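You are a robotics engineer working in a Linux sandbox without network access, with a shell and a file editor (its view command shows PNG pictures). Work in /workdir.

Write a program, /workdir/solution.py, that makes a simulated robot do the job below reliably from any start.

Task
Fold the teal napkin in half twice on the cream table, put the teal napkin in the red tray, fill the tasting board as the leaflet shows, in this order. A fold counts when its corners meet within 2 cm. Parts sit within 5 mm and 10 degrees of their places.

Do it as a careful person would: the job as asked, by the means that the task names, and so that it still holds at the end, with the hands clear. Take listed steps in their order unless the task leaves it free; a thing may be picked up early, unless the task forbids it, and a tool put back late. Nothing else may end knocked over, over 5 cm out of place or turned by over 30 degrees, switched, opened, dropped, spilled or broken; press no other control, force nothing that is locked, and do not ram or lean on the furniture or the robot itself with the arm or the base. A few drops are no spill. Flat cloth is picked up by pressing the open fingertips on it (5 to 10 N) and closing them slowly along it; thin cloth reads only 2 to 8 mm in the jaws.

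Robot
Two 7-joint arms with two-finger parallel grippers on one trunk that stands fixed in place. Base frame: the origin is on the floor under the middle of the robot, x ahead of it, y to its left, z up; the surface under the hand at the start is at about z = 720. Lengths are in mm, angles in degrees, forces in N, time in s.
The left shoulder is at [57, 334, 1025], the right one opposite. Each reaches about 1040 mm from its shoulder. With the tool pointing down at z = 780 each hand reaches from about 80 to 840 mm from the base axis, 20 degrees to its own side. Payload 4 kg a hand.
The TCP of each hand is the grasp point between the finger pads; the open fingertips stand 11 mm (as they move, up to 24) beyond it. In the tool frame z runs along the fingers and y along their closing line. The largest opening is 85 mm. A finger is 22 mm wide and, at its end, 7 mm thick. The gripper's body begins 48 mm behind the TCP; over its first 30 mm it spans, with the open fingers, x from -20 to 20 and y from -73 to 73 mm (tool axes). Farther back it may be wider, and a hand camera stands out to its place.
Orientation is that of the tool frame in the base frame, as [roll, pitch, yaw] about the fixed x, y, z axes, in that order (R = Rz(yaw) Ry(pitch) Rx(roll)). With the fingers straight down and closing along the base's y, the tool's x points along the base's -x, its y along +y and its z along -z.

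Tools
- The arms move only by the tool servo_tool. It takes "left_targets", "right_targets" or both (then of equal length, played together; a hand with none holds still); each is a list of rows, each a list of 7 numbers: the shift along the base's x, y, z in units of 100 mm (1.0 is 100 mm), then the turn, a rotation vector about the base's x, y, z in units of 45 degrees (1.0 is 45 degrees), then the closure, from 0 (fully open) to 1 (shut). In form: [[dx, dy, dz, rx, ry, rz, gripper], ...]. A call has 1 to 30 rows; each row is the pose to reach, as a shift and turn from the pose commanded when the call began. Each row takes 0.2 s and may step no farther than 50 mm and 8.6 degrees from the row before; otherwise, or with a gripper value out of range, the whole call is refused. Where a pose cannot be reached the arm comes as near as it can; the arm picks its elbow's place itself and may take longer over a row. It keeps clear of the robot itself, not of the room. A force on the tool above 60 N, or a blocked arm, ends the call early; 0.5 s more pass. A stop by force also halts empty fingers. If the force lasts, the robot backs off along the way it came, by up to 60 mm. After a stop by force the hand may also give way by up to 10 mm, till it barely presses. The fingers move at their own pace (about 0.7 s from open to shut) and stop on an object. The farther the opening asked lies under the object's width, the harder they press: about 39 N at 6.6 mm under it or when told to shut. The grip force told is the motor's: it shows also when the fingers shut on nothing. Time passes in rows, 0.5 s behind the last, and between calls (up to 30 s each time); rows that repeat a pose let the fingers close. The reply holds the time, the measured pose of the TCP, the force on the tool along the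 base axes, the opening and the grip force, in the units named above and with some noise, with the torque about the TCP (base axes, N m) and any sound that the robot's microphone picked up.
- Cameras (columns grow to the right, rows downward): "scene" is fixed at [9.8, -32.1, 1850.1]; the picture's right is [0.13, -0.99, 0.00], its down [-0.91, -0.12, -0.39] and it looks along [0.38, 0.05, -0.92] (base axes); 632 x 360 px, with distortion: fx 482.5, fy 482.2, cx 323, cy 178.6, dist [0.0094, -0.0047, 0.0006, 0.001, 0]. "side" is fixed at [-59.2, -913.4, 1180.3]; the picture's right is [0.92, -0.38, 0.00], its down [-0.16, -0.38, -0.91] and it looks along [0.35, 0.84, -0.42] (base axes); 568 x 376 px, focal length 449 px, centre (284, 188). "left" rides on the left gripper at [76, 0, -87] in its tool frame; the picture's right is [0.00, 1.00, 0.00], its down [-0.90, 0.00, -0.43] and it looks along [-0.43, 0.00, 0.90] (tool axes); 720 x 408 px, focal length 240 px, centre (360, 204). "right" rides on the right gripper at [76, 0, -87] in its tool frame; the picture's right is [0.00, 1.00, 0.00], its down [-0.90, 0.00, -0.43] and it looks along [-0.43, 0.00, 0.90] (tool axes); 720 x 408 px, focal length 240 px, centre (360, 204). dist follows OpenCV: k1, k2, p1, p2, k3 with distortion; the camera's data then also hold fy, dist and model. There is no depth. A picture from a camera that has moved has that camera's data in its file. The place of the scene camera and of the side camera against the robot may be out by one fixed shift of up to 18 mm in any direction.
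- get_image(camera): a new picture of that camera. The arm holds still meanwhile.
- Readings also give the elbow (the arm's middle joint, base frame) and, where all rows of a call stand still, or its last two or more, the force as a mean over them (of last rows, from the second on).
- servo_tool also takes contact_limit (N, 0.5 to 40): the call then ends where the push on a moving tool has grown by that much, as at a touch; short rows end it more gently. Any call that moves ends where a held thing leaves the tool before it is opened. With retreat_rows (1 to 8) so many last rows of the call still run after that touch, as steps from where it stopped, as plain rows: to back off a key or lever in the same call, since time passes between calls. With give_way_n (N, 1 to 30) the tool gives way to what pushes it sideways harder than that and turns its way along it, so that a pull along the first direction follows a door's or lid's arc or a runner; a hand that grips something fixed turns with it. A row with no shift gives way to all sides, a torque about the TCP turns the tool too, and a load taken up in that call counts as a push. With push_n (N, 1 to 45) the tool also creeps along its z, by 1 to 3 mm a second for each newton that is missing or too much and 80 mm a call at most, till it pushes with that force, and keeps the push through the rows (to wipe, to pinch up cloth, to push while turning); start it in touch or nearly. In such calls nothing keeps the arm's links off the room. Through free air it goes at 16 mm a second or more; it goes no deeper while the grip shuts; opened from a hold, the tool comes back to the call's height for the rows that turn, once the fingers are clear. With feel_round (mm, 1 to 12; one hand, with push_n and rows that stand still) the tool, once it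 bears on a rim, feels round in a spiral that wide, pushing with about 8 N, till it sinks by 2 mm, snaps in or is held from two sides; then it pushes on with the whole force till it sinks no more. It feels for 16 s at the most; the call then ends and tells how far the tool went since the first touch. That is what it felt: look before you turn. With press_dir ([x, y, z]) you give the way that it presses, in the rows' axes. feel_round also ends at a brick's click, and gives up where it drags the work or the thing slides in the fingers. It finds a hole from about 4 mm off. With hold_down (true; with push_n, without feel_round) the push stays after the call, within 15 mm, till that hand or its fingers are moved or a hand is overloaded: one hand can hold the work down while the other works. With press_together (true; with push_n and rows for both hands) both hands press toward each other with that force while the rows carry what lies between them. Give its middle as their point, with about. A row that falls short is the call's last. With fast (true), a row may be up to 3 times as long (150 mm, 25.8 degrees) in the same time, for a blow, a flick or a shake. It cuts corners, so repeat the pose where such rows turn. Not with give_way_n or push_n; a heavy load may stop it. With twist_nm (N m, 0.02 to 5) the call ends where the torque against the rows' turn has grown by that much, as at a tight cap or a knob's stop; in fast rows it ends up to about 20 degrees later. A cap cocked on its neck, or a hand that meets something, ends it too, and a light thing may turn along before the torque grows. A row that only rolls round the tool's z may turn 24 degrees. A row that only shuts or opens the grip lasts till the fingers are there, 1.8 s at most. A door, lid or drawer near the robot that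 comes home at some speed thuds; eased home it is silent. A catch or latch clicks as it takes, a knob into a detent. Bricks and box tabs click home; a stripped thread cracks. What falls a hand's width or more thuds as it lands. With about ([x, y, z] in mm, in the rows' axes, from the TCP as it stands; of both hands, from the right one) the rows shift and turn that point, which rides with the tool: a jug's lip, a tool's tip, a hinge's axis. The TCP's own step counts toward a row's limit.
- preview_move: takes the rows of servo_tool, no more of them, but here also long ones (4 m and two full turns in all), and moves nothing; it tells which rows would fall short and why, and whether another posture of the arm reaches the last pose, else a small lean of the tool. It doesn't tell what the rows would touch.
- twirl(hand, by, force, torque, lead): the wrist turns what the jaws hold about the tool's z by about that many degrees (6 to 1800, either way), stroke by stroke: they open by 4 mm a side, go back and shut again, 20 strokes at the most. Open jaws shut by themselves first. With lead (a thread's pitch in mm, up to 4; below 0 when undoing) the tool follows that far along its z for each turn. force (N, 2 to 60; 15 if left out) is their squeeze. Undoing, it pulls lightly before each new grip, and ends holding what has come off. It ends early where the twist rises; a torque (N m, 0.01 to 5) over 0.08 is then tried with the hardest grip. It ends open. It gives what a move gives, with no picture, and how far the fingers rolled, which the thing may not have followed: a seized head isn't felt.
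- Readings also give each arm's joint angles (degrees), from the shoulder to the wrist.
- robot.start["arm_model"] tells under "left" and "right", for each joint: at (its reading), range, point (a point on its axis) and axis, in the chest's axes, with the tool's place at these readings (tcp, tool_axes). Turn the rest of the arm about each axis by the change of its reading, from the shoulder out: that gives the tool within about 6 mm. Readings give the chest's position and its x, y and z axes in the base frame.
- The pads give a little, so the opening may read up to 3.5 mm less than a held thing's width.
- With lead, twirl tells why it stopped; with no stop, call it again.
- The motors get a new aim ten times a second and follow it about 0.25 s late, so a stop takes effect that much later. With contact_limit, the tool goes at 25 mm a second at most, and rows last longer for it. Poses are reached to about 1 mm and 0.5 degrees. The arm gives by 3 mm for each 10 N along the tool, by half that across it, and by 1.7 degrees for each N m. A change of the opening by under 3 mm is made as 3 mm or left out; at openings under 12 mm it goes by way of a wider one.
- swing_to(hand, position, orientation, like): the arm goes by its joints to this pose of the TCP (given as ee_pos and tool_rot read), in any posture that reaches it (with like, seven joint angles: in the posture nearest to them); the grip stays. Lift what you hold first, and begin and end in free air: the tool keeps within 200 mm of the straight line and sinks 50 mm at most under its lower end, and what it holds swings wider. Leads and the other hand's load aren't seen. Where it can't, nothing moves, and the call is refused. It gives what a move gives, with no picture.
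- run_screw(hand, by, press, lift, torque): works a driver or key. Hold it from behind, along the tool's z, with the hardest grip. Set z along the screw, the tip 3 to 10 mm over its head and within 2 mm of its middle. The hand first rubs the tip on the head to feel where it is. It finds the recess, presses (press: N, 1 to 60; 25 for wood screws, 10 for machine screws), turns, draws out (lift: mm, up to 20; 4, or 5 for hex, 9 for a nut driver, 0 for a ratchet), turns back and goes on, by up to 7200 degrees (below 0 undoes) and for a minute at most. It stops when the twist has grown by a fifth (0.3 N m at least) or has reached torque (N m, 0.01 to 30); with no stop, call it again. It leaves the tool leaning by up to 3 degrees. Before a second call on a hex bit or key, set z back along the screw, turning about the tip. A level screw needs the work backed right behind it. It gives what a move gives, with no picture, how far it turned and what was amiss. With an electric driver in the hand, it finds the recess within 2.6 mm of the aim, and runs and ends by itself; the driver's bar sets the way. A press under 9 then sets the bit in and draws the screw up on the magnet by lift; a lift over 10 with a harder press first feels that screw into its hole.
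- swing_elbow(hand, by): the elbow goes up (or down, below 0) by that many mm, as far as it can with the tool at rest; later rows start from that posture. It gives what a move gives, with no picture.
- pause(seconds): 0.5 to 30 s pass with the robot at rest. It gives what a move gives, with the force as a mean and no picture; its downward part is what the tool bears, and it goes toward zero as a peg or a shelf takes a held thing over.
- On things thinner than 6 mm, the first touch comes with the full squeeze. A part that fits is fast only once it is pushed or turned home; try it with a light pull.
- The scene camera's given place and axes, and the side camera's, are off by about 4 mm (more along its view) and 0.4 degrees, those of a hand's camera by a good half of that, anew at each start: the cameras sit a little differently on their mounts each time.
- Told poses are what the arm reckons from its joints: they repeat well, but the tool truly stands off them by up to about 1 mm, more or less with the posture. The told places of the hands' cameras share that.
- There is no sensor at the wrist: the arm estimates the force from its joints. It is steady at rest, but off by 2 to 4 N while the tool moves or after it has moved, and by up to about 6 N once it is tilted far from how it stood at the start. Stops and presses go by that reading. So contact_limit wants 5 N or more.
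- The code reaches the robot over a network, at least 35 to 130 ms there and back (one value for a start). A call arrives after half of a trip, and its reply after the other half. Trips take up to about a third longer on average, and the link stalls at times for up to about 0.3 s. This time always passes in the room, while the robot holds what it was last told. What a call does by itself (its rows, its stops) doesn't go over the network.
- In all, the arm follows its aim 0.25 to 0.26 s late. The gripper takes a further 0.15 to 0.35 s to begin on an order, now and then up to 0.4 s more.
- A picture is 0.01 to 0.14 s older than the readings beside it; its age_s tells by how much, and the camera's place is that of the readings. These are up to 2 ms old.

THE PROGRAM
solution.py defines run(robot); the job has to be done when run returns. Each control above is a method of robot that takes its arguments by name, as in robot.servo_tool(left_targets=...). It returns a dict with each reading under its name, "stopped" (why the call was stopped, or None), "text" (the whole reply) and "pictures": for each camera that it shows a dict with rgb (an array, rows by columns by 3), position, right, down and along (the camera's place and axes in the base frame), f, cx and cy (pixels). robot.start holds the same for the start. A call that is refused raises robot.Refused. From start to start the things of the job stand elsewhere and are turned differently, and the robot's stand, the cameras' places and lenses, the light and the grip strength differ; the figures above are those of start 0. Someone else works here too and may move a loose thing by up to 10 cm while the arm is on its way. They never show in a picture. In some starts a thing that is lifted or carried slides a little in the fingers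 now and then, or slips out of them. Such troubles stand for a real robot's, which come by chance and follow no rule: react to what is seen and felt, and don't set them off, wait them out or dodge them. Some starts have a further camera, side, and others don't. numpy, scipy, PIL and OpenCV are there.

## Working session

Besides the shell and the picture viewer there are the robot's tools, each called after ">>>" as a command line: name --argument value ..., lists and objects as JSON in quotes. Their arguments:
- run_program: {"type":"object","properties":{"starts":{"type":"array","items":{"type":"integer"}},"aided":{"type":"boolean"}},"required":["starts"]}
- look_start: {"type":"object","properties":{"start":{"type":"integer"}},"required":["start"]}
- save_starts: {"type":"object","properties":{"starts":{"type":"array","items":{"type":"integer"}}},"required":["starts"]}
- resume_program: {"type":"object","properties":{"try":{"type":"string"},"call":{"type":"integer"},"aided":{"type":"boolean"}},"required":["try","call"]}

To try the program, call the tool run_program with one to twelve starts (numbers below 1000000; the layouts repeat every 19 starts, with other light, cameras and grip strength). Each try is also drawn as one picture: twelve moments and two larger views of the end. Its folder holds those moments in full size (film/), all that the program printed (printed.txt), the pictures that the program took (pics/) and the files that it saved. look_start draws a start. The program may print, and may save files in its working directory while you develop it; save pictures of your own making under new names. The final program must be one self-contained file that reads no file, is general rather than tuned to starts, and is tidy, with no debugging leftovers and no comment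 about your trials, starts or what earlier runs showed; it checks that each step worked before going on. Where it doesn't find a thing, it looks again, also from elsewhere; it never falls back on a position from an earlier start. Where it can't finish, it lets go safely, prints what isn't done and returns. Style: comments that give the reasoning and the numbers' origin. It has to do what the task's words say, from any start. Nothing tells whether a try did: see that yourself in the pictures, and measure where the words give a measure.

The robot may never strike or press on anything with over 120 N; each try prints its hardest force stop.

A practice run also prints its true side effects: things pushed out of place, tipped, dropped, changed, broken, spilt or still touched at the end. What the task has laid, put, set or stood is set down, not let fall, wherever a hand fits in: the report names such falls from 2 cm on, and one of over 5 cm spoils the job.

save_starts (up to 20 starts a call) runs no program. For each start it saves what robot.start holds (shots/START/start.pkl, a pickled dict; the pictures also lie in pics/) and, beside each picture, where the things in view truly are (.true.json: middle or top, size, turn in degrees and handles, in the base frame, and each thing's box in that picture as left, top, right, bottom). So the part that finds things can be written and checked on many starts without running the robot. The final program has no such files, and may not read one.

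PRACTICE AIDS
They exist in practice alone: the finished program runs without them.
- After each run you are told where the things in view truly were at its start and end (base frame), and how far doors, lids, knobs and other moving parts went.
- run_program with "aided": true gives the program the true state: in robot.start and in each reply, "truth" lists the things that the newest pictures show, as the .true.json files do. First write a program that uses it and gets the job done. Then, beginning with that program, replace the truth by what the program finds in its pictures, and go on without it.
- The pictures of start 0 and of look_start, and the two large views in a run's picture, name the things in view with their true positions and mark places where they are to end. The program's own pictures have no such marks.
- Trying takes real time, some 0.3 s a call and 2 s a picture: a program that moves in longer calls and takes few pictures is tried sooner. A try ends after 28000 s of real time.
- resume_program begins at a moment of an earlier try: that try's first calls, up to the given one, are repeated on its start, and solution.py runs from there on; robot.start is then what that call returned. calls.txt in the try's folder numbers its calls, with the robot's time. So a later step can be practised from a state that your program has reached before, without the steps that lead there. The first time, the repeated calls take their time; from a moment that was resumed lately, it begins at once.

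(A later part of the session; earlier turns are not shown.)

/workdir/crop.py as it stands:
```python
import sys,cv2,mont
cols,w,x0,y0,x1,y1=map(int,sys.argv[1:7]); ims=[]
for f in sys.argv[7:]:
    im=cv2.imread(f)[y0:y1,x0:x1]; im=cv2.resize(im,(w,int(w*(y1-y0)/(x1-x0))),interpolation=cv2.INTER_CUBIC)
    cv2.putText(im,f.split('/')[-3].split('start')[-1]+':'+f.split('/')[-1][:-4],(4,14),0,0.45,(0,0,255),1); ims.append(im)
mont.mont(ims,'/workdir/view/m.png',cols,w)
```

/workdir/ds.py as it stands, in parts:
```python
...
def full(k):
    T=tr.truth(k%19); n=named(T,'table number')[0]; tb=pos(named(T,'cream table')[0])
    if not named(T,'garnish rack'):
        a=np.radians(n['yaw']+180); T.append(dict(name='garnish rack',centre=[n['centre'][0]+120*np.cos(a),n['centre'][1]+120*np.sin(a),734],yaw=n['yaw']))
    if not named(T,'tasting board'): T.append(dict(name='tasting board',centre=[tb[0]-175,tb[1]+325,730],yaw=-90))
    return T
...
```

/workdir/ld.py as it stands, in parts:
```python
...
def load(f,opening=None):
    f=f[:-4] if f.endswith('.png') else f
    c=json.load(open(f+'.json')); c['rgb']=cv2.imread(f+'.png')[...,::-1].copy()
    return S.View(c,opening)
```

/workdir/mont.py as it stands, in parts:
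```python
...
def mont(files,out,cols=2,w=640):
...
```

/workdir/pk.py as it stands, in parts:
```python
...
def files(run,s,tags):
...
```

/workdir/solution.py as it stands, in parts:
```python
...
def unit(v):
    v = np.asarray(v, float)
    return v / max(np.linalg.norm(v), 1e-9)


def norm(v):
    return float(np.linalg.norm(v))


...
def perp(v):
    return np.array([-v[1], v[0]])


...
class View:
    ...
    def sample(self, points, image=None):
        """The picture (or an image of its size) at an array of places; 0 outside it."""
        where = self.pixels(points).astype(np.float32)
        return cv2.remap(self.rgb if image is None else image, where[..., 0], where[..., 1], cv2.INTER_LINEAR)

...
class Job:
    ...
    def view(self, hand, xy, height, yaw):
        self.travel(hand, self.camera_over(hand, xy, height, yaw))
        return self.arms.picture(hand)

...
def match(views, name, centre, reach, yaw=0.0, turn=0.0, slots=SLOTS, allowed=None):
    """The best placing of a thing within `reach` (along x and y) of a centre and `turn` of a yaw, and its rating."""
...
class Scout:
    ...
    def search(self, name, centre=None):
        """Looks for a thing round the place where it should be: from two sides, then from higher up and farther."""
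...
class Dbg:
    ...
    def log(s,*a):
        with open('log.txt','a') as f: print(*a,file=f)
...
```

```bash
cd /workdir && cat src/g_parts.py; cat lg.sh f2.sh pk.py ld.py; ls runs | tail -40; cat runs/043*/variant.txt; cat runs/043*/log.txt
```

```text
# ----------------------------------------------------------- tasting board

class Parts:
    """Moves the tasters and pegs with the left hand."""

    TASTER_GRIP = 43.0   # TCP above a taster's foot: the pads then hold its rim and stay clear of the board

    def __init__(self, job, scout):
        self.job, self.arms, self.room, self.scout = job, job.arms, job.room, scout
        self.taken = None   # the pose in which the held part was taken
        self.foot = None    # its lower end, in the tool's axes

    def foot_place(self):
        pose = self.arms.pose("left")
        return pose.p + pose.axes @ self.foot

    def with_foot_at(self, point, turn):
        pose = self.taken.turned(turn)
        return pose.but(p=point - pose.axes @ self.foot)

    def roomiest(self, poses, without):
        """Of some poses, the nearest one that has room enough."""
        def merit(pose):
            turn = abs(pose.yaw - self.arms.yaw["left"])
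            return min(self.room.hand_gap(pose, without), 12) - 0.02 * turn - 0.1 * norm(pose.lean) - norm(self.arms.overreach("left", pose))
        return max(poses, key=merit)

    def yaws(self, place):
        return self.arms.middle_yaw("left", place) + np.arange(-140, 141, 10)

    def holds(self):
        return self.taken is not None and self.arms.squeeze("left") > 5 and self.arms.width("left") > self.taken.opening + 1

    def carry(self, goal, radius, without=()):
        try:
            self.job.travel("left", goal, goal.p[2] - (goal.p + goal.axes @ self.foot)[2], radius, without, step=32)
        finally:
            if not self.holds():
                dbg.part('LOST')  #D
                raise Setback("the part slipped from the fingers")

    def grasp(self, pose, foot, width):
        """Goes down round a part, grips it just hard enough, and lifts it clear of its hole."""
        self.job.go({"left": pose.shifted(32 * UP)}, step=30)
        self.job.go({"left": pose}, step=5, contact_limit=10)
        self.job.go({"left": pose.but(opening=width - 4)}, rest=3)
        self.taken = self.arms.pose("left")
        self.foot = self.taken.axes.T @ (foot - self.taken.p) * [1, 0, 1]   # the jaws have centred it
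        dbg.part('gripped', self)  #D
        if not self.holds() or self.arms.width("left") > width + 3:
            self.release(pose.opening)
            raise Setback("the fingers missed the part")
        self.job.go({"left": self.taken.shifted(28 * UP)}, step=10)

    def release(self, opening):
        now = self.arms.pose("left").but(opening=opening)
        self.arms.move({"left": now}, rest=3)
        self.arms.move({"left": [now.shifted(15 * UP), now.shifted(55 * UP)]}, step=16)
        self.taken = None

    def lower(self, mouth, turn, depth):
        """Lowers the part at a place until it bears; gives how far below that place its foot has come."""
        above = self.with_foot_at(mouth + 6 * UP, turn)
        self.job.go({"left": above}, step=16)
        self.job.go({"left": above})   # a second go takes out what the first fell short by
        dbg.part('above', self, mouth)  #D
        self.arms.move({"left": above.shifted(-(depth + 10) * UP)}, step=2.5, contact_limit=7)
        dbg.part('lowered', self, mouth)  #D
        return mouth[2] - self.foot_place()[2]

    def feel_in(self, mouth, force):
        """Feels round for the hole that the part has missed; gives the same as `lower`."""
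        self.arms.play({"left": [self.arms.pose("left")] * 3}, push_n=force, press_dir=[0, 0, -1], feel_round=4)
        dbg.part('felt', self, mouth); dbg.log(self.arms.reply['text'][:300])  #D
        return mouth[2] - self.foot_place()[2]

    # ---- tasters

    def taster_top(self, name):
        """Hovers over a taster and finds the hole in its top."""
        view = self.arms.picture("left")
        box = self.scout.confirm(name, view)
        top = view.hole(at(box.centre, TABLE + TASTER_TOP), PEGS["wafer"][4], 8)
        if top is None:
            raise Setback(f"the {name} taster's top is not to be seen")
        return top[:2]

    def take_taster(self, name):
        def grip(xy, yaw):
            return self.job.leaning("left", at(xy, TABLE + self.TASTER_GRIP), 0, yaw, 70.0, level=True)

        centre = self.room.things[name].centre
        pose = self.roomiest([grip(centre, yaw) for yaw in self.yaws(centre)], [name])
        self.job.travel("left", pose.shifted(85 * UP))
        centre = self.room.things[name].centre = self.taster_top(name)
        dbg.aim(name + ' taster', centre)  #D
        self.grasp(grip(centre, pose.yaw), at(centre, TABLE), 49.5)

    def turn_for(self, name, foot):
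        poses = [self.with_foot_at(foot, yaw - self.taken.yaw).but(opening=62.0) for yaw in self.yaws(foot)]
        return self.roomiest(poses, [name]).yaw - self.taken.yaw

    def set_aside(self, name, place):
        self.take_taster(name)
        foot = at(place, TABLE)
        turn = self.turn_for(name, foot)
        self.carry(self.with_foot_at(foot + 20 * UP, turn), 28, [name])
        self.lower(foot, turn, 0)
        self.room.things[name].centre = place
        self.release(64.0)

    def board_place(self, local, height=BOARD_TOP):
        return at(self.room.things["board"].place(local), TABLE + height)

    def seat_taster(self, name):
        self.take_taster(name)
        mouth = self.board_place(WELLS[name])
        turn = self.turn_for(name, mouth - 10 * UP)
        self.carry(self.with_foot_at(mouth + 20 * UP, turn), 28, [name])
        depth = self.lower(mouth, turn, BOARD_TOP)
        if depth < 6:
            depth = self.feel_in(mouth, 8)
        self.room.things[name].centre, self.room.things[name].height = mouth[:2], 60 + BOARD_TOP - depth
        self.release(62.0)
        dbg.part('released')  #D

    # ---- pegs

    def take_peg(self, kind):
        """Takes the peg of that kind that is nearest to the hand's camera, with the jaws on its flat faces."""
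        slot = min(y for y, other in self.room.slots.items() if other == kind)
        length, thickness = PEGS[kind][:2]

        def grip():
            rack = self.room.things["rack"]
            foot = at(rack.place((0, slot)), TABLE + RACK_FLOOR)
            return self.job.leaning("left", foot + (length - 4) * UP, 0, rack.yaw + 90, 28.0, level=True), foot

        self.job.travel("left", self.job.in_reach("left", grip()[0].shifted(110 * UP)))
        self.scout.confirm("rack", self.arms.picture("left"))
        dbg.aim(kind, grip()[1])  #D
        self.grasp(*grip(), thickness)
        del self.room.slots[slot]

    def find_foot(self, kind):
        """Measures where the held peg's end is, at the height at which it is taken to be."""
        view, foot, radius = self.arms.picture("left"), self.foot_place(), PEGS[kind][3]
        # Cast on the level of its end, the peg is a band that runs away from the camera.
        towards, steps = unit((view.position - foot)[:2]), np.arange(-16, 16, 0.2)
        patch = foot[:2] + steps[:, None, None] * towards + steps[None, :, None] * perp(towards)
        band = view.sample(np.dstack([patch, np.full(patch.shape[:2], foot[2])]), view.shade(kind))
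        rows = np.flatnonzero(0.2 * band.sum(1) > radius)
        if len(rows) < 10 or rows[-1] == len(steps) - 1:
            raise Setback(f"the {kind}'s end is not to be seen")
        end = band[max(rows[-1] - 35, 0):rows[-1]].sum(0)
        place = foot[:2] + (steps[rows[-1]] - 0.87 * radius) * towards + (end @ steps) / end.sum() * perp(towards)
        pose = self.arms.pose("left")
        self.foot = pose.axes.T @ (at(place, foot[2]) - pose.p)
        dbg.part('foot %s w %.1f' % ((place - foot[:2]).round(1), 0.2 * end.sum() / 35), self)  #D

    def insert(self, kind, name, mouth):
        """Takes a peg and sets it into the hole that is expected at `mouth`."""
        length, thickness, width, _, bore = PEGS[kind]
        self.take_peg(kind)
        board = self.room.things["board"]
        turn = board.yaw + 90 - self.taken.yaw
        for attempt in range(3):
            # Beside the board the camera sees the peg against the bare table.
            beside = at(board.place([105, board.local(mouth)[1]]), max(mouth[2] + 35, TABLE + 80))
            self.carry(self.with_foot_at(beside, turn), 15, ["rack"])
            self.find_foot(kind)
            self.carry(self.with_foot_at(mouth + 35 * UP, turn), 8)
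            found = self.arms.picture("left").hole(mouth, bore)
            dbg.log('  hole', None if found is None else (found - mouth).round(1), round(dbg.contrast, 2))  #D
            if found is None:
                raise Setback(f"the hole for the {kind} is not to be seen")
            mouth = found
            depth = self.lower(mouth, turn, 30)
            if depth < 6 and attempt:
                depth = self.feel_in(mouth, 8)
            if depth >= 6:
                break
            # It has touched beside the hole, which tells its true length below the fingers.
            self.foot = self.foot + self.arms.pose("left").axes.T @ (min(depth, 0) * UP)
        else:
            raise Setback(f"the {kind} would not go into its hole")
        self.arms.play({"left": [self.arms.pose("left")] * 5}, push_n=12, press_dir=[0, 0, -1])
        dbg.part('pushed', self, mouth)  #D
        self.room.things[name] = Box(mouth, board.yaw, (thickness, width), self.foot_place()[2] + length - TABLE)
        self.release(24.0)
        dbg.part('released')  #D

    def steps(self):
        """The leaflet's steps, in its order."""
        def into_board(local, kind):
            return f"{kind} {local[1]}", lambda: self.insert(kind, f"{kind} {local[1]}", self.board_place(local))

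        def into_taster(name):
            box = self.room.things[name]
            self.insert("wafer", name + " wafer", at(box.centre, TABLE + box.height - 1))

        pegs = [into_board(local, kind) for local, kind in HOLES.items()]
        return (pegs[:1] + [(name + " taster", lambda name=name: self.seat_taster(name)) for name in FLAVOURS]
                + [(name + " wafer", lambda name=name: into_taster(name)) for name in FLAVOURS] + pegs[1:])

    def clear_away(self, area):
        """Moves the tasters that are near an area of the table to free places on the left."""
        for name in sorted(FLAVOURS, key=lambda name: -self.room.things[name].centre[1]):
            centre, board = self.room.things[name].centre, self.room.things["board"]
            if area.distance(centre) < 78:
                places = board.centre + lattice(np.arange(-80, 270, 10), np.arange(-200, 210, 10), [0])[:, :2]
                merit = np.minimum(self.room.gap(places, [name]), 62) + np.minimum(area.distance(places) - 130, 0)
                place = places[np.argmax(merit - 0.01 * np.linalg.norm(places - centre, axis=1))]
                self.job.park("right")
                self.job.retry(lambda: self.set_aside(name, place), lambda: self.recover(name))

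    def recover(self, name):
        self.job.lift("left")
        self.taken = None
        self.scout.search(name)
#!/bin/bash
grep -v '^TRUTH' runs/$1_start$2/log.txt | grep -E "${3:-.}" | sed -E 's/\.0\b//g; s/, /,/g; s/ +/ /g; s/([0-9]\.[0-9])[0-9]+/\1/g; s/ [0-9]{2}:[0-9]{2} / /; s/\. / /g; s/\.\]/]/g' | cut -c1-${W:-170}
#!/bin/bash
F=""
for r in "$@"; do W=150 ./lg.sh ${r%_*} ${r#*_} | grep -vE "spot|area|grips|near|#3 look"; F="$F $(ls runs/${r%_*}_start${r#*_}/pics/*right.png | tail -5) $(ls runs/${r%_*}_start${r#*_}/pics/*scene.png | tail -1)"; done
python3 crop.py 6 280 220 60 520 330 $F
"""pictures of logged tags: pk.py RUN TAG[,TAG] [-n LAST] starts... -> prints files"""
import sys,re,glob
def files(run,s,tags):
    d=f'runs/{run}_start{s}'; calls=[l.split() for l in open(d+'/calls.txt')]
    pics=[f for f in sorted(glob.glob(d+'/pics/*.png'),key=lambda f:int(f.split('/')[-1].split('_')[0])) if '/000_' not in f]
    gi=[c for c in calls if c[-1]=='get_image']; off=len(gi)-len(pics); out=[]
    for l in open(d+'/log.txt'):
        m=re.match(r'\s*([\d.]+) (?:#\d+ )?(\w+)',l)
        if m and m[2] in tags:
            cand=[i for i,c in enumerate(gi) if float(c[1])<float(m[1])+0.8]
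            out.append(pics[cand[-1]-off])
    return out
if __name__=='__main__':
    a=sys.argv[3:]; n=None
    if '-n' in a: i=a.index('-n'); n=int(a[i+1]); del a[i:i+2]
    for s in a:
        f=files(sys.argv[1],s,sys.argv[2].split(','))
        print(*(f[-n:] if n else f))
import json, cv2, numpy as np
import solution as S
def load(f,opening=None):
    f=f[:-4] if f.endswith('.png') else f
    c=json.load(open(f+'.json')); c['rgb']=cv2.imread(f+'.png')[...,::-1].copy()
    return S.View(c,opening)
027_start6
027_start8
028_start0
029_start0
029_start13
029_start17
029_start19
029_start20
029_start22
029_start25
029_start3
029_start30
029_start33
029_start6
029_start8
030_start0
031_start1
032_start0
032_start10
032_start13
032_start1900
032_start1905
032_start1909
032_start1912
032_start1917
032_start20
032_start22
032_start27
032_start6
033_start0
034_start0
035_start0
036_start0
037_start0
038_start0
039_start0
040_start0
041_start0
042_start0
043_start0
a,job,n=resume(robot,'032',0)
fold3(n,opening=66,stretch=6,dip=20,depth=(22,22))
VARIANT /workdir/q/02.py fold3(n,opening=66,stretch=6,dip=20,depth=(22,22))
spot [ 450. -155.]
291.5 #3 look [[590, -253, 722], [289, -218, 724], [286, -212, 724], [596, -246, 721]] d 303 7 312 9 x 307 308 top 734.0 open 0.5
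    area 0.51 True [159. 324.] [([299.0, -62.0], 85, [153.0, 323.0]), ([286.0, -217.0], 93, [304.0, 154.0]), ([589.0, -252.0], 109, [23.0, 301.0]), ([620.0, -100.0], 84, [323.0, 79.0])]
   326.4 pinch l 2.8/39 r 7.2/5 | l 2.8/39 r 2.8/39
326.4 #13 pinched [[560, -250, 721], [320, -219, 723], [317, -218, 723], [563, -245, 721]] d 242 3 247 6 x 245 244 top 753.0 open 0.41
332.7 #15 hang [[185, -234, 765], [149, -235, 775], [162, -234, 766], [174, -229, 764]] d 37 16 13 12 x 23 28 top 917.0 open 0.06
335.4 #18 dipped [[179, -234, 617], [146, -235, 628], [166, -234, 618], [168, -230, 616]] d 35 22 5 12 x 13 26 top 769.0 open 0.07
339.3 #20 dragged [[272, -236, 721], [270, -235, 727], [268, -235, 726], [274, -233, 723]] d 6 2 7 4 x 6 6 top 763.0 open 0.22
    339.3  l z=757.8 w=2.8 s=38.7 F=[-1. -7. -1.] r z=758.6 w=2.8 s=39.0 F=[-1.  3. -0.]
341.4 #22 opened [[272, -236, 721], [269, -235, 726], [268, -235, 726], [274, -232, 723]] d 6 1 7 5 x 6 7 top 757.0 open 0.24
344.8 #25 end [[272, -236, 721], [271, -235, 727], [268, -235, 726], [274, -232, 723]] d 6 3 7 5 x 6 6 top 740.0 open 0.24
```

```bash
cd /workdir && cat crop.py mont.py; for s in 1900 1905 1909 1912 1917; do echo == $s; W=140 ./lg.sh 032 $s 'STEP|foot \[.*w |GIVEUP|SETB' | grep -E 'STEP|GIVE|SETB| foot \[[^]]*\] w [0-9.]+ foot' | head -12; done; ls runs/032_start1900/pics | head -50 | tr '\n' ' '
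```

```text
import sys,cv2,mont
cols,w,x0,y0,x1,y1=map(int,sys.argv[1:7]); ims=[]
for f in sys.argv[7:]:
    im=cv2.imread(f)[y0:y1,x0:x1]; im=cv2.resize(im,(w,int(w*(y1-y0)/(x1-x0))),interpolation=cv2.INTER_CUBIC)
    cv2.putText(im,f.split('/')[-3].split('start')[-1]+':'+f.split('/')[-1][:-4],(4,14),0,0.45,(0,0,255),1); ims.append(im)
mont.mont(ims,'/workdir/view/m.png',cols,w)
import sys,cv2,numpy as np,glob
def mont(files,out,cols=2,w=640):
    ims=[]
    for f in files:
        im=cv2.imread(f) if isinstance(f,str) else f
        im=cv2.resize(im,(w,int(im.shape[0]*w/im.shape[1])),interpolation=cv2.INTER_AREA)
        if isinstance(f,str): cv2.putText(im,f.split('/')[-1][:-4],(4,14),0,0.45,(0,0,255),1)
        ims.append(im)
    h=max(i.shape[0] for i in ims)
    ims=[np.pad(i,((0,h-i.shape[0]),(0,0),(0,0))) for i in ims]
    while len(ims)%cols: ims.append(ims[0]*0)
    cv2.imwrite(out,np.vstack([np.hstack(ims[k:k+cols]) for k in range(0,len(ims),cols)]))
if __name__=='__main__':
    mont(sys.argv[3:],'/workdir/view/m.png',int(sys.argv[1]),int(sys.argv[2]))
== 1900
STEP number 108 54.9
 69 foot [-1.1 8.3] w 5.8 foot [433.2 341.4 800.6] true [434 333 801] tilt 0 yaw -90 w 8.7 28.1 F [-1 1 0]
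 75.6 foot [-0 0.5] w 5.8 foot [434.9 332 799.6] true [435 324 800] tilt 1 yaw -90 w 8.7 28.8 F [-1 0 1]
 99.4 foot [ 0.5 -0.5] w 5.7 foot [433.2 331.7 796.5] true [434 324 797] tilt 0 yaw -90 w 8.7 28.4 F [-0 1 -0]
SETBACK the number would not go into its hole
== 1905
STEP number 108 55
 68.6 foot [0.1 8.3] w 6.3 foot [484.8 391.4 799.1] true [485 381 795] tilt 2 yaw -90 w 8.8 8.2 F [-2 -1 1]
 75.8 foot [0.1 1.3] w 6.3 foot [484.7 384.2 800.6] true [485 372 800] tilt 2 yaw -90 w 8.8 8.2 F [0 0 1]
STEP vanilla taster 103.6
SETBACK the fingers missed the part
SETBACK the fingers missed the part
GIVEUP vanilla taster Setback('the fingers missed the part')
STEP strawberry taster 140
SETBACK the fingers missed the part
SETBACK the fingers missed the part
GIVEUP strawberry taster Setback('the fingers missed the part')
STEP chocolate taster 175
== 1909
STEP number 108 57.7
 71.9 foot [-0.5 2.7] w 6.9 foot [582.7 436.1 799.7] true [584 434 799] tilt 0 yaw -90 w 8.9 24.6 F [ 0 -1 1]
STEP vanilla taster 84.1
STEP strawberry taster 105.8
STEP chocolate taster 125.2
STEP vanilla wafer 145.3
 156.3 foot [0.1 1.9] w 7.6 foot [583.9 414.6 820 ] true [585 412 820] tilt 1 yaw -90 w 8.4 7.1 F [-0 0 -1]
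STEP strawberry wafer 169
 180.4 foot [0 1.3] w 6.4 foot [583.4 334 819.9] true [585 330 820] tilt 0 yaw -90 w 7.3 13.1 F [-0 1 0]
STEP chocolate wafer 194.4
 205.4 foot [-0.1 2.6] w 6.2 foot [582.2 255.8 819 ] true [583 251 820] tilt 0 yaw -90 w 7.3 12 F [0 1 2]
STEP spoon 54 218.6
== 1912
STEP number 108 54
 67.2 foot [-1 2.3] w 5.7 foot [432.8 435.7 800.1] true [434 429 800] tilt 0 yaw -90 w 8.8 28.1 F [-1 -1 -0]
 74 foot [-0.1 0.1] w 5.9 foot [433.6 432.4 799.6] true [435 426 800] tilt 0 yaw -90 w 8.8 28.8 F [-1 2 1]
STEP vanilla taster 93.8
STEP strawberry taster 113
STEP chocolate taster 131.2
SETBACK stopped in row 3 (left hand): the held thing left the tool; the commanded pose is now the measured one
STEP vanilla wafer 168.4
 180.1 foot [-0.5 0.2] w 7.9 foot [433 413.4 819.7] true [434 410 821] tilt 0 yaw -90 w 8.4 7.6 F [-1 2 0]
STEP strawberry wafer 192.7
SETBACK stopped in row 3 (left hand): the held thing left the tool; the commanded pose is now the measured one
 223.3 foot [-0.7 1.4] w 6.9 foot [433.4 334.1 820.1] true [435 332 820] tilt 0 yaw -91 w 7.7 7 F [-1 -1 -2]
== 1917
STEP number 108 48.4
 61.8 foot [0.4 3.5] w 5.4 foot [586.4 286.3 800 ] true [586 280 800] tilt 0 yaw -90 w 8.8 18.3 F [ 0 -1 0]
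 69 foot [ 0.1 -0.1] w 5.4 foot [585.6 282.6 799.6] true [585 276 800] tilt 0 yaw -90 w 8.8 18.2 F [-0 0 0]
STEP vanilla taster 89.9
STEP strawberry taster 109.2
SETBACK the fingers missed the part
STEP chocolate taster 147.6
STEP vanilla wafer 167.1
SETBACK the fingers missed the part
SETBACK the fingers missed the part
GIVEUP vanilla wafer Setback('the fingers missed the part')
STEP strawberry wafer 209.6
000_left.json 000_left.png 000_right.json 000_right.png 000_scene.json 000_scene.png 000_side.json 000_side.png 004_left.json 004_left.png 005_right.json 005_right.png 007_left.json 007_left.png 008_right.json 008_right.png 011_right.json 011_right.png 015_right.json 015_right.png 017_left.json 017_left.png 021_left.json 021_left.png 023_left.json 023_left.png 026_left.json 026_left.png 032_left.json 032_left.png 039_left.json 039_left.png 042_left.json 042_left.png 045_left.json 045_left.png 048_left.json 048_left.png 051_left.json 051_left.png 054_left.json 054_left.png 059_left.json 059_left.png 061_left.json 061_left.png 064_left.json 064_left.png 073_left.json 073_left.png 
```

```bash
cd /workdir && F=$(python3 pk.py 032 foot 1900 1905 1909 1912 1917); echo $F | wc -w; python3 crop.py 8 210 325 150 395 240 $F
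```

```text
19
```

View /workdir/view/m.png

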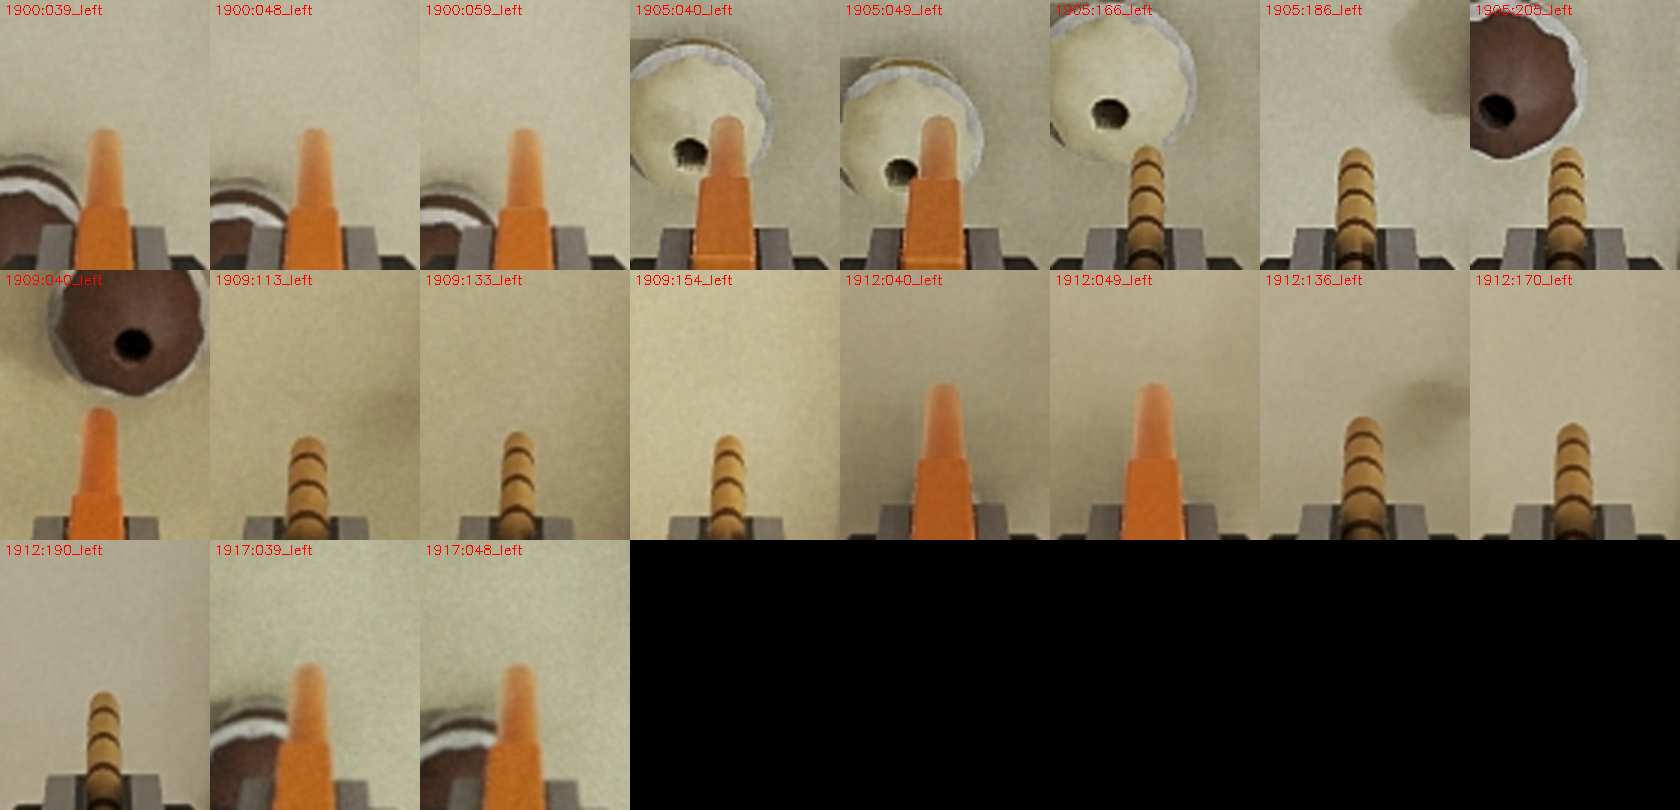

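```bash
cd /workdir && cat ed.py; cat > t3.py <<'E'
import re,numpy as np,pk,cv2
from ld import load
from solution import *
def end(view,foot,radius,thr):
    towards, steps = unit((view.position - foot)[:2]), np.arange(-16, 16, 0.2)
    patch = foot[:2] + steps[:, None, None] * towards + steps[None, :, None] * perp(towards)
    tint=view.sample(np.dstack([patch, np.full(patch.shape[:2], foot[2])]), view.tint)
    hue=tint[...,::2]-tint[...,1:2]
    differs=np.linalg.norm(hue-np.median(hue,axis=(0,1)),axis=-1)
    band=(differs>thr)&(np.abs(steps)<radius+4)
    rows=np.flatnonzero(0.2*band.sum(1)>radius)
    e=band[max(rows[-1]-35,0):rows[-1]].sum(0)
    return foot[:2]+(steps[rows[-1]]-0.87*radius)*towards+(e@steps)/e.sum()*perp(towards), 0.2*e.sum()/35, differs
ims=[]
for s in (1900,1905,1909,1912,1917):
    fs=pk.files('032',s,['foot']); L=[l for l in open(f'runs/032_start{s}/log.txt') if re.match(r'\s*[\d.]+ foot',l)]
    lens=[np.array(m[1].split(),float) for l in open(f'runs/032_start{s}/log.txt') if (m:=re.match(r'lens left \[(.*?)\]',l))][0]
    for f,l in zip(fs,L):
        v=load(f,9); v.position=v.position+lens@v.axes
        t=np.array(re.search(r'true \[(.*?)\]',l)[1].split(),float); w=float(l.split(' w ')[2].split()[0]); r=4 if t[2]<810 else 5
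        o=[end(v,t,r,thr) for thr in (0.1,0.15,0.2)]
        print(f[9:],t,r,*[f"{(p-t[:2]).round(1)} {w:.1f} |" for p,w,_ in o]); ims.append(cv2.cvtColor(np.uint8(np.clip(o[0][2]*500,0,255)),cv2.COLOR_GRAY2BGR))
import mont; mont.mont(ims,'view/m.png',10,160)
E
python3 t3.py; python3 -c "
import json;print(json.dumps([t for t in json.load(open('shots/0/pics/000_scene.true.json')) if 'number' in t['name']][0]))" 2>&1 | cut -c1-600
```

```text
def sub(f,a,b,n=1):
    s=open(f).read(); assert a in s,(f,a); open(f,'w').write(s.replace(a,b) if n==0 else s.replace(a,b,n))
def between(f,start,end,new):
    s=open(f).read(); i=s.index(start); j=s.index(end,i) if end else len(s); open(f,'w').write(s[:i]+new+s[j:])
start1900/pics/039_left.png [434. 333. 801.] 4 [-0.6  0.3] 8.6 | [-0.7  0.9] 8.0 | [-0.7  1.3] 7.3 |
start1900/pics/048_left.png [435. 324. 800.] 4 [ 0.2 -0.5] 8.6 | [0.1 0.1] 8.0 | [0.1 0.5] 7.2 |
start1900/pics/059_left.png [434. 324. 797.] 4 [-0.6 -0.5] 8.5 | [-0.7  0.1] 7.9 | [-0.7  0.5] 7.3 |
start1905/pics/040_left.png [485. 381. 795.] 4 [ -5.1 -12.2] 2.1 | [-0.3  3.1] 7.7 | [-0.2  3.7] 7.1 |
start1905/pics/049_left.png [485. 372. 800.] 4 [  2.5 -12.4] 4.1 | [  4.  -12.2] 0.9 | [  3.8 -11.8] 0.2 |
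start1905/pics/166_left.png [486. 395. 814.] 5 [ 6.3 -6.1] 1.6 | [-0.   2.6] 7.1 | [-0.   3.2] 6.8 |
start1905/pics/186_left.png [487.  83. 813.] 5 [-0.1  2. ] 8.0 | [-0.1  2.4] 7.6 | [-0.   2.8] 7.3 |
start1905/pics/205_left.png [486. 252. 814.] 5 [  4.  -11.7] 9.0 | [  4.1 -11.7] 8.7 | [  4.  -11.7] 7.7 |
start1909/pics/040_left.png [584. 434. 799.] 4 [ -1.4 -12.3] 13.2 | [ -2.4 -12.3] 11.1 | [ -2.9 -12.2] 9.6 |
start1909/pics/113_left.png [585. 412. 820.] 5 [-1.1  2.2] 8.3 | [-1.   2.6] 7.9 | [-1.  3.] 7.6 |
start1909/pics/133_left.png [585. 330. 820.] 5 [-1.6  3.4] 7.4 | [-1.6  4. ] 7.0 | [-1.5  4.4] 6.6 |
start1909/pics/154_left.png [583. 251. 820.] 5 [-0.9  3.6] 7.4 | [-0.8  4.2] 7.0 | [-0.8  4.6] 6.6 |
start1912/pics/040_left.png [434. 429. 800.] 4 [-0.8  1.3] 9.0 | [-0.8  1.7] 8.3 | [-0.9  2.3] 7.7 |
start1912/pics/049_left.png [435. 426. 800.] 4 [-1.2  0.1] 8.8 | [-1.3  0.7] 8.2 | [-1.4  1.1] 7.5 |
start1912/pics/136_left.png [434. 410. 821.] 5 [-1.1  2.4] 8.6 | [-1.   2.8] 8.1 | [-1.   3.2] 7.7 |
start1912/pics/170_left.png [435. 332. 820.] 5 [-1.6  1.6] 7.7 | [-1.6  2. ] 7.4 | [-1.6  2.4] 7.0 |
start1912/pics/190_left.png [434. 251. 821.] 5 [-0.7  2.2] 7.3 | [-0.6  2.6] 6.9 | [-0.6  3. ] 6.5 |
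start1917/pics/039_left.png [586. 280. 800.] 4 [0.5 0.9] 9.0 | [0.4 1.3] 8.3 | [0.4 1.9] 7.7 |
start1917/pics/048_left.png [585. 276. 800.] 4 [0.6 0.7] 9.0 | [0.6 1.3] 8.4 | [0.6 1.7] 7.7 |
Traceback (most recent call last):
  File "<string>", line 2, in <module>
    import json;print(json.dumps([t for t in json.load(open('shots/0/pics/000_scene.true.json')) if 'number' in t['name']][0]))
                                                                                                                ~^^^^^^^^
TypeError: string indices must be integers, not 'str'
```

View /workdir/view/m.png

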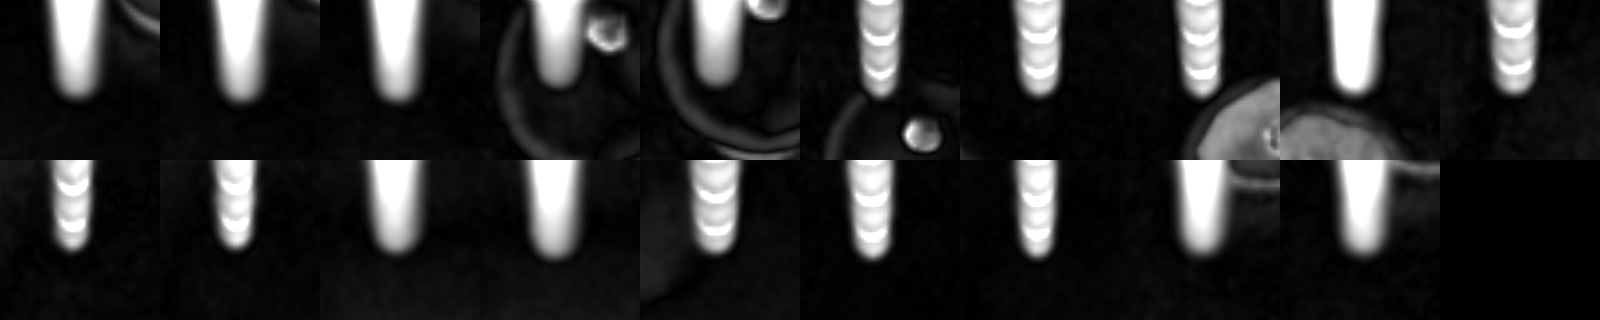

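```bash
cd /workdir && ls runs/032_start1912; grep -il "brok" runs/*/*.txt | head; W=150 ./lg.sh 032 1912 | sed -n '/STEP chocolate taster/,/STEP spoon -26/p' | grep -v found
```

```text
calls.txt
film
film.png
log.txt
pics
printed.txt
solution.py
STEP chocolate taster 131.2
133.2 #80 AIM chocolate taster [-1 0.9]
 137.7 gripped foot [431.6 521.1 720 ] true [432 521 720] tilt 0 yaw -50 w 48 17.8 F [-1 0 0]
STOP servo_tool stopped in row 3 (left hand): the held thing left the tool; the commanded pose is now the measured one
SETBACK stopped in row 3 (left hand): the held thing left the tool; the commanded pose is now the measured one
151.1 #92 AIM chocolate taster [-2.1 -0.5]
 155.5 gripped foot [428.9 518.4 720 ] true [431 519 720] tilt 0 yaw -50 w 48.4 18.1 F [ 1 -2 0]
 162.7 above foot [321.6 252.4 745.8] to mouth [ 0 -0.5 5.8] true [323 251 746] tilt 0 yaw -84 w 48.4 17.8 F [-0 -1 0]
 165.3 lowered foot [321.4 252.9 726.2] to mouth [ -0.2 0 -13.8] true [323 252 726] tilt 0 yaw -83 w 48.4 17.9 F [-1 0 1]
 168.4 released true [323 252 726] tilt 0 yaw -83 w 62 0.1 F [-1 1 -1]
STEP vanilla wafer 168.4
171.8 #106 AIM wafer [-1.5 2.2]
 176.4 gripped foot [539.9 338.2 727 ] true [541 336 728] tilt 0 yaw -86 w 8.4 7 F [-0 -1 1]
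 180.1 foot [-0.5 0.2] w 7.9 foot [433 413.4 819.7] true [434 410 821] tilt 0 yaw -90 w 8.4 7.6 F [-1 2 0]
 hole [0.5 0.3 0 ] 0.5
 183.8 above foot [322.8 413.6 791.3] to mouth [1.1 0.4 6.3] true [323 411 792] tilt 1 yaw -90 w 8.4 7.5 F [-1 1 -1]
 187.5 lowered foot [321.6 412.9 759.8] to mouth [ -0 -0.3 -25.2] true [322 411 762] tilt 0 yaw -90 w 7.7 23.8 F [-2 1 -1]
 189.1 pushed foot [322.5 413.4 759.3] to mouth [ 0.8 0.1 -25.7] true [323 411 762] tilt 1 yaw -90 w 4.4 21.6 F [-2 1 11]
 192.7 released true [323 411 762] tilt 0 yaw -90 w 24 0.1 F [-0 -3 -1]
STEP strawberry wafer 192.7
194.7 #124 AIM wafer [-1.6 0.8]
 199.3 gripped foot [535.5 375.8 727 ] true [536 375 727] tilt 0 yaw -85 w 7.3 13 F [-0 -1 1]
STOP servo_tool stopped in row 3 (left hand): the held thing left the tool; the commanded pose is now the measured one
SETBACK stopped in row 3 (left hand): the held thing left the tool; the commanded pose is now the measured one
215.2 #136 AIM wafer [-2.4 1.2]
 220 gripped foot [536.1 376.3 727 ] true [537 375 727] tilt 0 yaw -86 w 7.7 7.2 F [-0 -0 0]
 223.3 foot [-0.7 1.4] w 6.9 foot [433.4 334.1 820.1] true [435 332 820] tilt 0 yaw -91 w 7.7 7 F [-1 -1 -2]
 hole [-0.3 -0.5 0 ] 0.4
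 226.9 above foot [321.2 333.1 790.7] to mouth [0.1 0.7 5.3] true [322 331 791] tilt 0 yaw -97 w 7.7 7 F [ 0 -0 0]
 230.4 lowered foot [321.1 332.6 761.6] to mouth [ 0 0.2 -23.8] true [322 331 763] tilt 1 yaw -97 w 7.7 7.5 F [-2 -2 1]
 232 pushed foot [321.5 333.1 756.9] to mouth [ 0.5 0.6 -28.5] true [323 331 762] tilt 0 yaw -97 w 7.7 7.1 F [-2 -1 7]
 235.7 released true [323 331 762] tilt 0 yaw -97 w 24 0 F [-1 1 -1]
STEP chocolate wafer 235.7
238 #154 AIM wafer [-2.1 1.6]
 242.6 gripped foot [531.9 416.6 727 ] true [532 415 727] tilt 0 yaw -85 w 7.3 12.7 F [-2 -1 1]
 246.3 foot [-1.1 1.8] w 6.4 foot [433.4 254.5 820.2] true [434 251 821] tilt 0 yaw -90 w 7.3 12.4 F [-1 -1 0]
 hole [ 0.1 -0.3 0 ] 0.5
 250.1 above foot [322.3 253 791.4] to mouth [0.6 0.4 6.2] true [324 250 792] tilt 0 yaw -90 w 7.3 12.5 F [0 1 1]
 253.8 lowered foot [321.9 252.8 761.7] to mouth [ 0.2 0.2 -23.5] true [323 250 762] tilt 1 yaw -90 w 7.3 12.2 F [-1 0 -1]
 255.3 pushed foot [322.1 252.9 758.9] to mouth [ 0.4 0.3 -26.3] true [323 250 762] tilt 1 yaw -90 w 6.8 11.6 F [-2 2 10]
 259.1 released true [323 252 762] tilt 0 yaw -89 w 24 0 F [-2 1 -1]
STEP spoon 54 259.1
261.3 #172 AIM spoon [-1.4 1.7]
 266.1 gripped foot [548.4 217.7 727 ] true [549 216 727] tilt 0 yaw -85 w 2.9 35.6 F [-1 1 0]
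SETBACK the fingers missed the part
283.5 #185 AIM spoon [-0.4 1.3]
 288.8 gripped foot [548.2 217.3 727 ] true [549 216 727] tilt 0 yaw -85 w 2.9 35.7 F [1 0 0]
SETBACK the fingers missed the part
GIVEUP spoon 54 Setback('the fingers missed the part')
STEP spoon -26 300.5
```

```bash
cd /workdir && W=150 ./lg.sh 032 1909 | sed -n '/STEP vanilla wafer/,/STEP spoon -26/p' | grep -v found; python3 - <<'E'
import json,glob
d=json.load(open(glob.glob('shots/0/pics/000_scene.true.json')[0]))
L=d if isinstance(d,list) else [v for v in d.values() if isinstance(v,list)][0]
for t in L:
    if isinstance(t,dict) and any(k in t['name'] for k in('number','wafer','spoon','vanilla')): print({k:v for k,v in t.items() if k!='box'})
E
```

```text
STEP vanilla wafer 145.3
147.8 #85 AIM wafer [-1.8 1.1]
 152.7 gripped foot [691.1 323.1 727 ] true [692 322 727] tilt 1 yaw -85 w 8.4 6.6 F [-1 -1 -0]
 156.3 foot [0.1 1.9] w 7.6 foot [583.9 414.6 820 ] true [585 412 820] tilt 1 yaw -90 w 8.4 7.1 F [-0 0 -1]
 hole [-0.9 0.3 0 ] 0.4
 160.2 above foot [469.6 414 791.3] to mouth [-0.2 0 6.3] true [471 412 791] tilt 1 yaw -90 w 8.4 6.8 F [ 0 -1 -1]
 163.8 lowered foot [469.5 414.5 761.7] to mouth [ -0.3 0.5 -23.3] true [471 412 762] tilt 0 yaw -90 w 8.4 6.3 F [1 1 2]
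 165.4 pushed foot [470.8 414.5 757.8] to mouth [ 1 0.5 -27.2] true [472 412 762] tilt 1 yaw -90 w 7.6 7.7 F [-1 -0 7]
 169 released true [471 412 762] tilt 0 yaw -90 w 24 0.1 F [-0 1 1]
STEP strawberry wafer 169
171.3 #103 AIM wafer [-1.6 2.3]
 176.2 gripped foot [686.5 364.2 727 ] true [688 362 727] tilt 0 yaw -86 w 7.3 13.6 F [ 0 1 -0]
 180.4 foot [0 1.3] w 6.4 foot [583.4 334 819.9] true [585 330 820] tilt 0 yaw -90 w 7.3 13.1 F [-0 1 0]
 hole [-0.1 0.5 0 ] 0.4
 185 above foot [470 333.8 790.4] to mouth [-0.2 -0.4 5.4] true [471 330 791] tilt 0 yaw -90 w 7.3 13.5 F [ 1 1 -1]
 188.8 lowered foot [470.4 335.1 761.5] to mouth [ 0.2 0.9 -23.5] true [472 331 762] tilt 1 yaw -90 w 7.3 12.9 F [-1 2 1]
 190.3 pushed foot [471.2 334.8 761.1] to mouth [ 0.9 0.6 -23.9] true [472 331 762] tilt 1 yaw -90 w 7.3 13.7 F [-1 3 11]
 194.4 released true [472 332 762] tilt 0 yaw -90 w 24 0 F [ 1 1 -1]
STEP chocolate wafer 194.4
196.7 #121 AIM wafer [-1.8 1.7]
 201.6 gripped foot [682 403.7 727 ] true [683 402 728] tilt 0 yaw -85 w 7.3 11.2 F [-0 0 -1]
 205.4 foot [-0.1 2.6] w 6.2 foot [582.2 255.8 819 ] true [583 251 820] tilt 0 yaw -90 w 7.3 12 F [0 1 2]
 hole [0.1 0.3 0 ] 0.4
 209.3 above foot [470.9 254.3 790.8] to mouth [0.8 0.3 6.1] true [471 250 792] tilt 1 yaw -90 w 7.3 11.6 F [ 1 2 -1]
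 213.1 lowered foot [470.6 254.2 760.9] to mouth [ 0.5 0.2 -23.8] true [471 250 762] tilt 2 yaw -90 w 7.3 11.8 F [1 2 2]
 214.7 pushed foot [471.4 254.5 759.3] to mouth [ 1.4 0.5 -25.4] true [472 250 762] tilt 2 yaw -90 w 7.3 11.2 F [0 2 9]
 218.6 released true [472 252 762] tilt 0 yaw -90 w 24 0.1 F [ 0 1 -0]
STEP spoon 54 218.6
220.9 #139 AIM spoon [-0.6 0.1]
 225.8 gripped foot [700.7 203.1 727 ] true [701 203 727] tilt 0 yaw -85 w 2.7 31 F [ 2 2 -1]
SETBACK the fingers missed the part
243.8 #152 AIM spoon [-1.4 0.4]
 249.3 gripped foot [699 203.4 727 ] true [700 203 727] tilt 0 yaw -87 w 2.7 30.4 F [ 2 0 -0]
SETBACK the fingers missed the part
GIVEUP spoon 54 Setback('the fingers missed the part')
STEP spoon -26 260.6
{'name': 'vanilla taster', 'centre': [428.0, 224.0, 750.0], 'size': [49.0, 49.0, 60.0], 'yaw': 161.0, 'tilt': 0, 'foot_top_z': [720.0, 780.0]}
{'name': 'wafer roll', 'centre': [557.0, 356.0, 762.0], 'size': [10.0, 10.0, 70.0], 'yaw': -95.0, 'tilt': 0, 'foot_top_z': [727.0, 797.0]}
{'name': 'gelato spoon', 'centre': [547.0, 237.0, 771.0], 'size': [18.0, 6.0, 88.0], 'yaw': -95.0, 'tilt': 0, 'foot_top_z': [727.0, 815.0]}
{'name': 'wafer roll', 'centre': [554.0, 317.0, 762.0], 'size': [10.0, 10.0, 70.0], 'yaw': -95.0, 'tilt': 0, 'foot_top_z': [727.0, 797.0]}
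{'name': 'gelato spoon', 'centre': [543.0, 197.0, 771.0], 'size': [18.0, 6.0, 88.0], 'yaw': -95.0, 'tilt': 0, 'foot_top_z': [727.0, 815.0]}
{'name': 'wafer roll', 'centre': [550.0, 277.0, 762.0], 'size': [10.0, 10.0, 70.0], 'yaw': -95.0, 'tilt': 0, 'foot_top_z': [727.0, 797.0]}
{'name': 'gelato spoon', 'centre': [540.0, 157.0, 771.0], 'size': [18.0, 6.0, 88.0], 'yaw': -95.0, 'tilt': 0, 'foot_top_z': [727.0, 815.0]}
{'name': 'table number', 'centre': [536.0, 117.0, 771.0], 'size': [28.0, 9.0, 88.0], 'yaw': -95.0, 'tilt': 0, 'foot_top_z': [727.0, 815.0]}
```

```bash
cd /workdir && for s in 22 6; do W=150 ./lg.sh 032 $s found | tail -6; ls runs/032_start$s/pics/*left.png | tr '\n' ' '; done; python3 mont.py 3 640 $(ls runs/032_start22/pics/*left.png | tail -n +6 | head -6) $(ls runs/032_start6/pics/*left.png | tail -n +6| head -3)
```

```text
 found board 0.9 [331 229] err [0.7 4.4] 0.4
 found board 9.0 [330 226] err [-0.4 0.6] 0
 found vanilla 0.7 [437 100] err [-2 -0.5] 
 found strawberry 0.4 [577 19] err [-5 34.1] 
 found strawberry 0.2 [437 100] err [-145 114.5] 
 found strawberry 0.2 [437 101] err [-144.5 115.8] 
runs/032_start22/pics/000_left.png runs/032_start22/pics/004_left.png runs/032_start22/pics/008_left.png runs/032_start22/pics/019_left.png runs/032_start22/pics/023_left.png runs/032_start22/pics/025_left.png runs/032_start22/pics/028_left.png runs/032_start22/pics/033_left.png runs/032_start22/pics/036_left.png runs/032_start22/pics/038_left.png runs/032_start22/pics/041_left.png runs/032_start22/pics/043_left.png runs/032_start22/pics/046_left.png  found board 0.9 [379 324] err [-1.3 -1.3] 0
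 found board 9.0 [379 325] err [-0.9 -0.4] -0.2
 found vanilla 0.8 [473 358] err [-2.7 -0.1] 
 found strawberry 0.3 [620 129] err [-22.5 31.6] 
 found strawberry 0.2 [473 358] err [-169.7 260.9] 
 found strawberry 0.2 [474 359] err [-169.2 261.8] 
runs/032_start6/pics/000_left.png runs/032_start6/pics/004_left.png runs/032_start6/pics/008_left.png runs/032_start6/pics/018_left.png runs/032_start6/pics/022_left.png runs/032_start6/pics/025_left.png runs/032_start6/pics/027_left.png runs/032_start6/pics/032_left.png runs/032_start6/pics/034_left.png runs/032_start6/pics/037_left.png runs/032_start6/pics/039_left.png runs/032_start6/pics/042_left.png runs/032_start6/pics/044_left.png 
```

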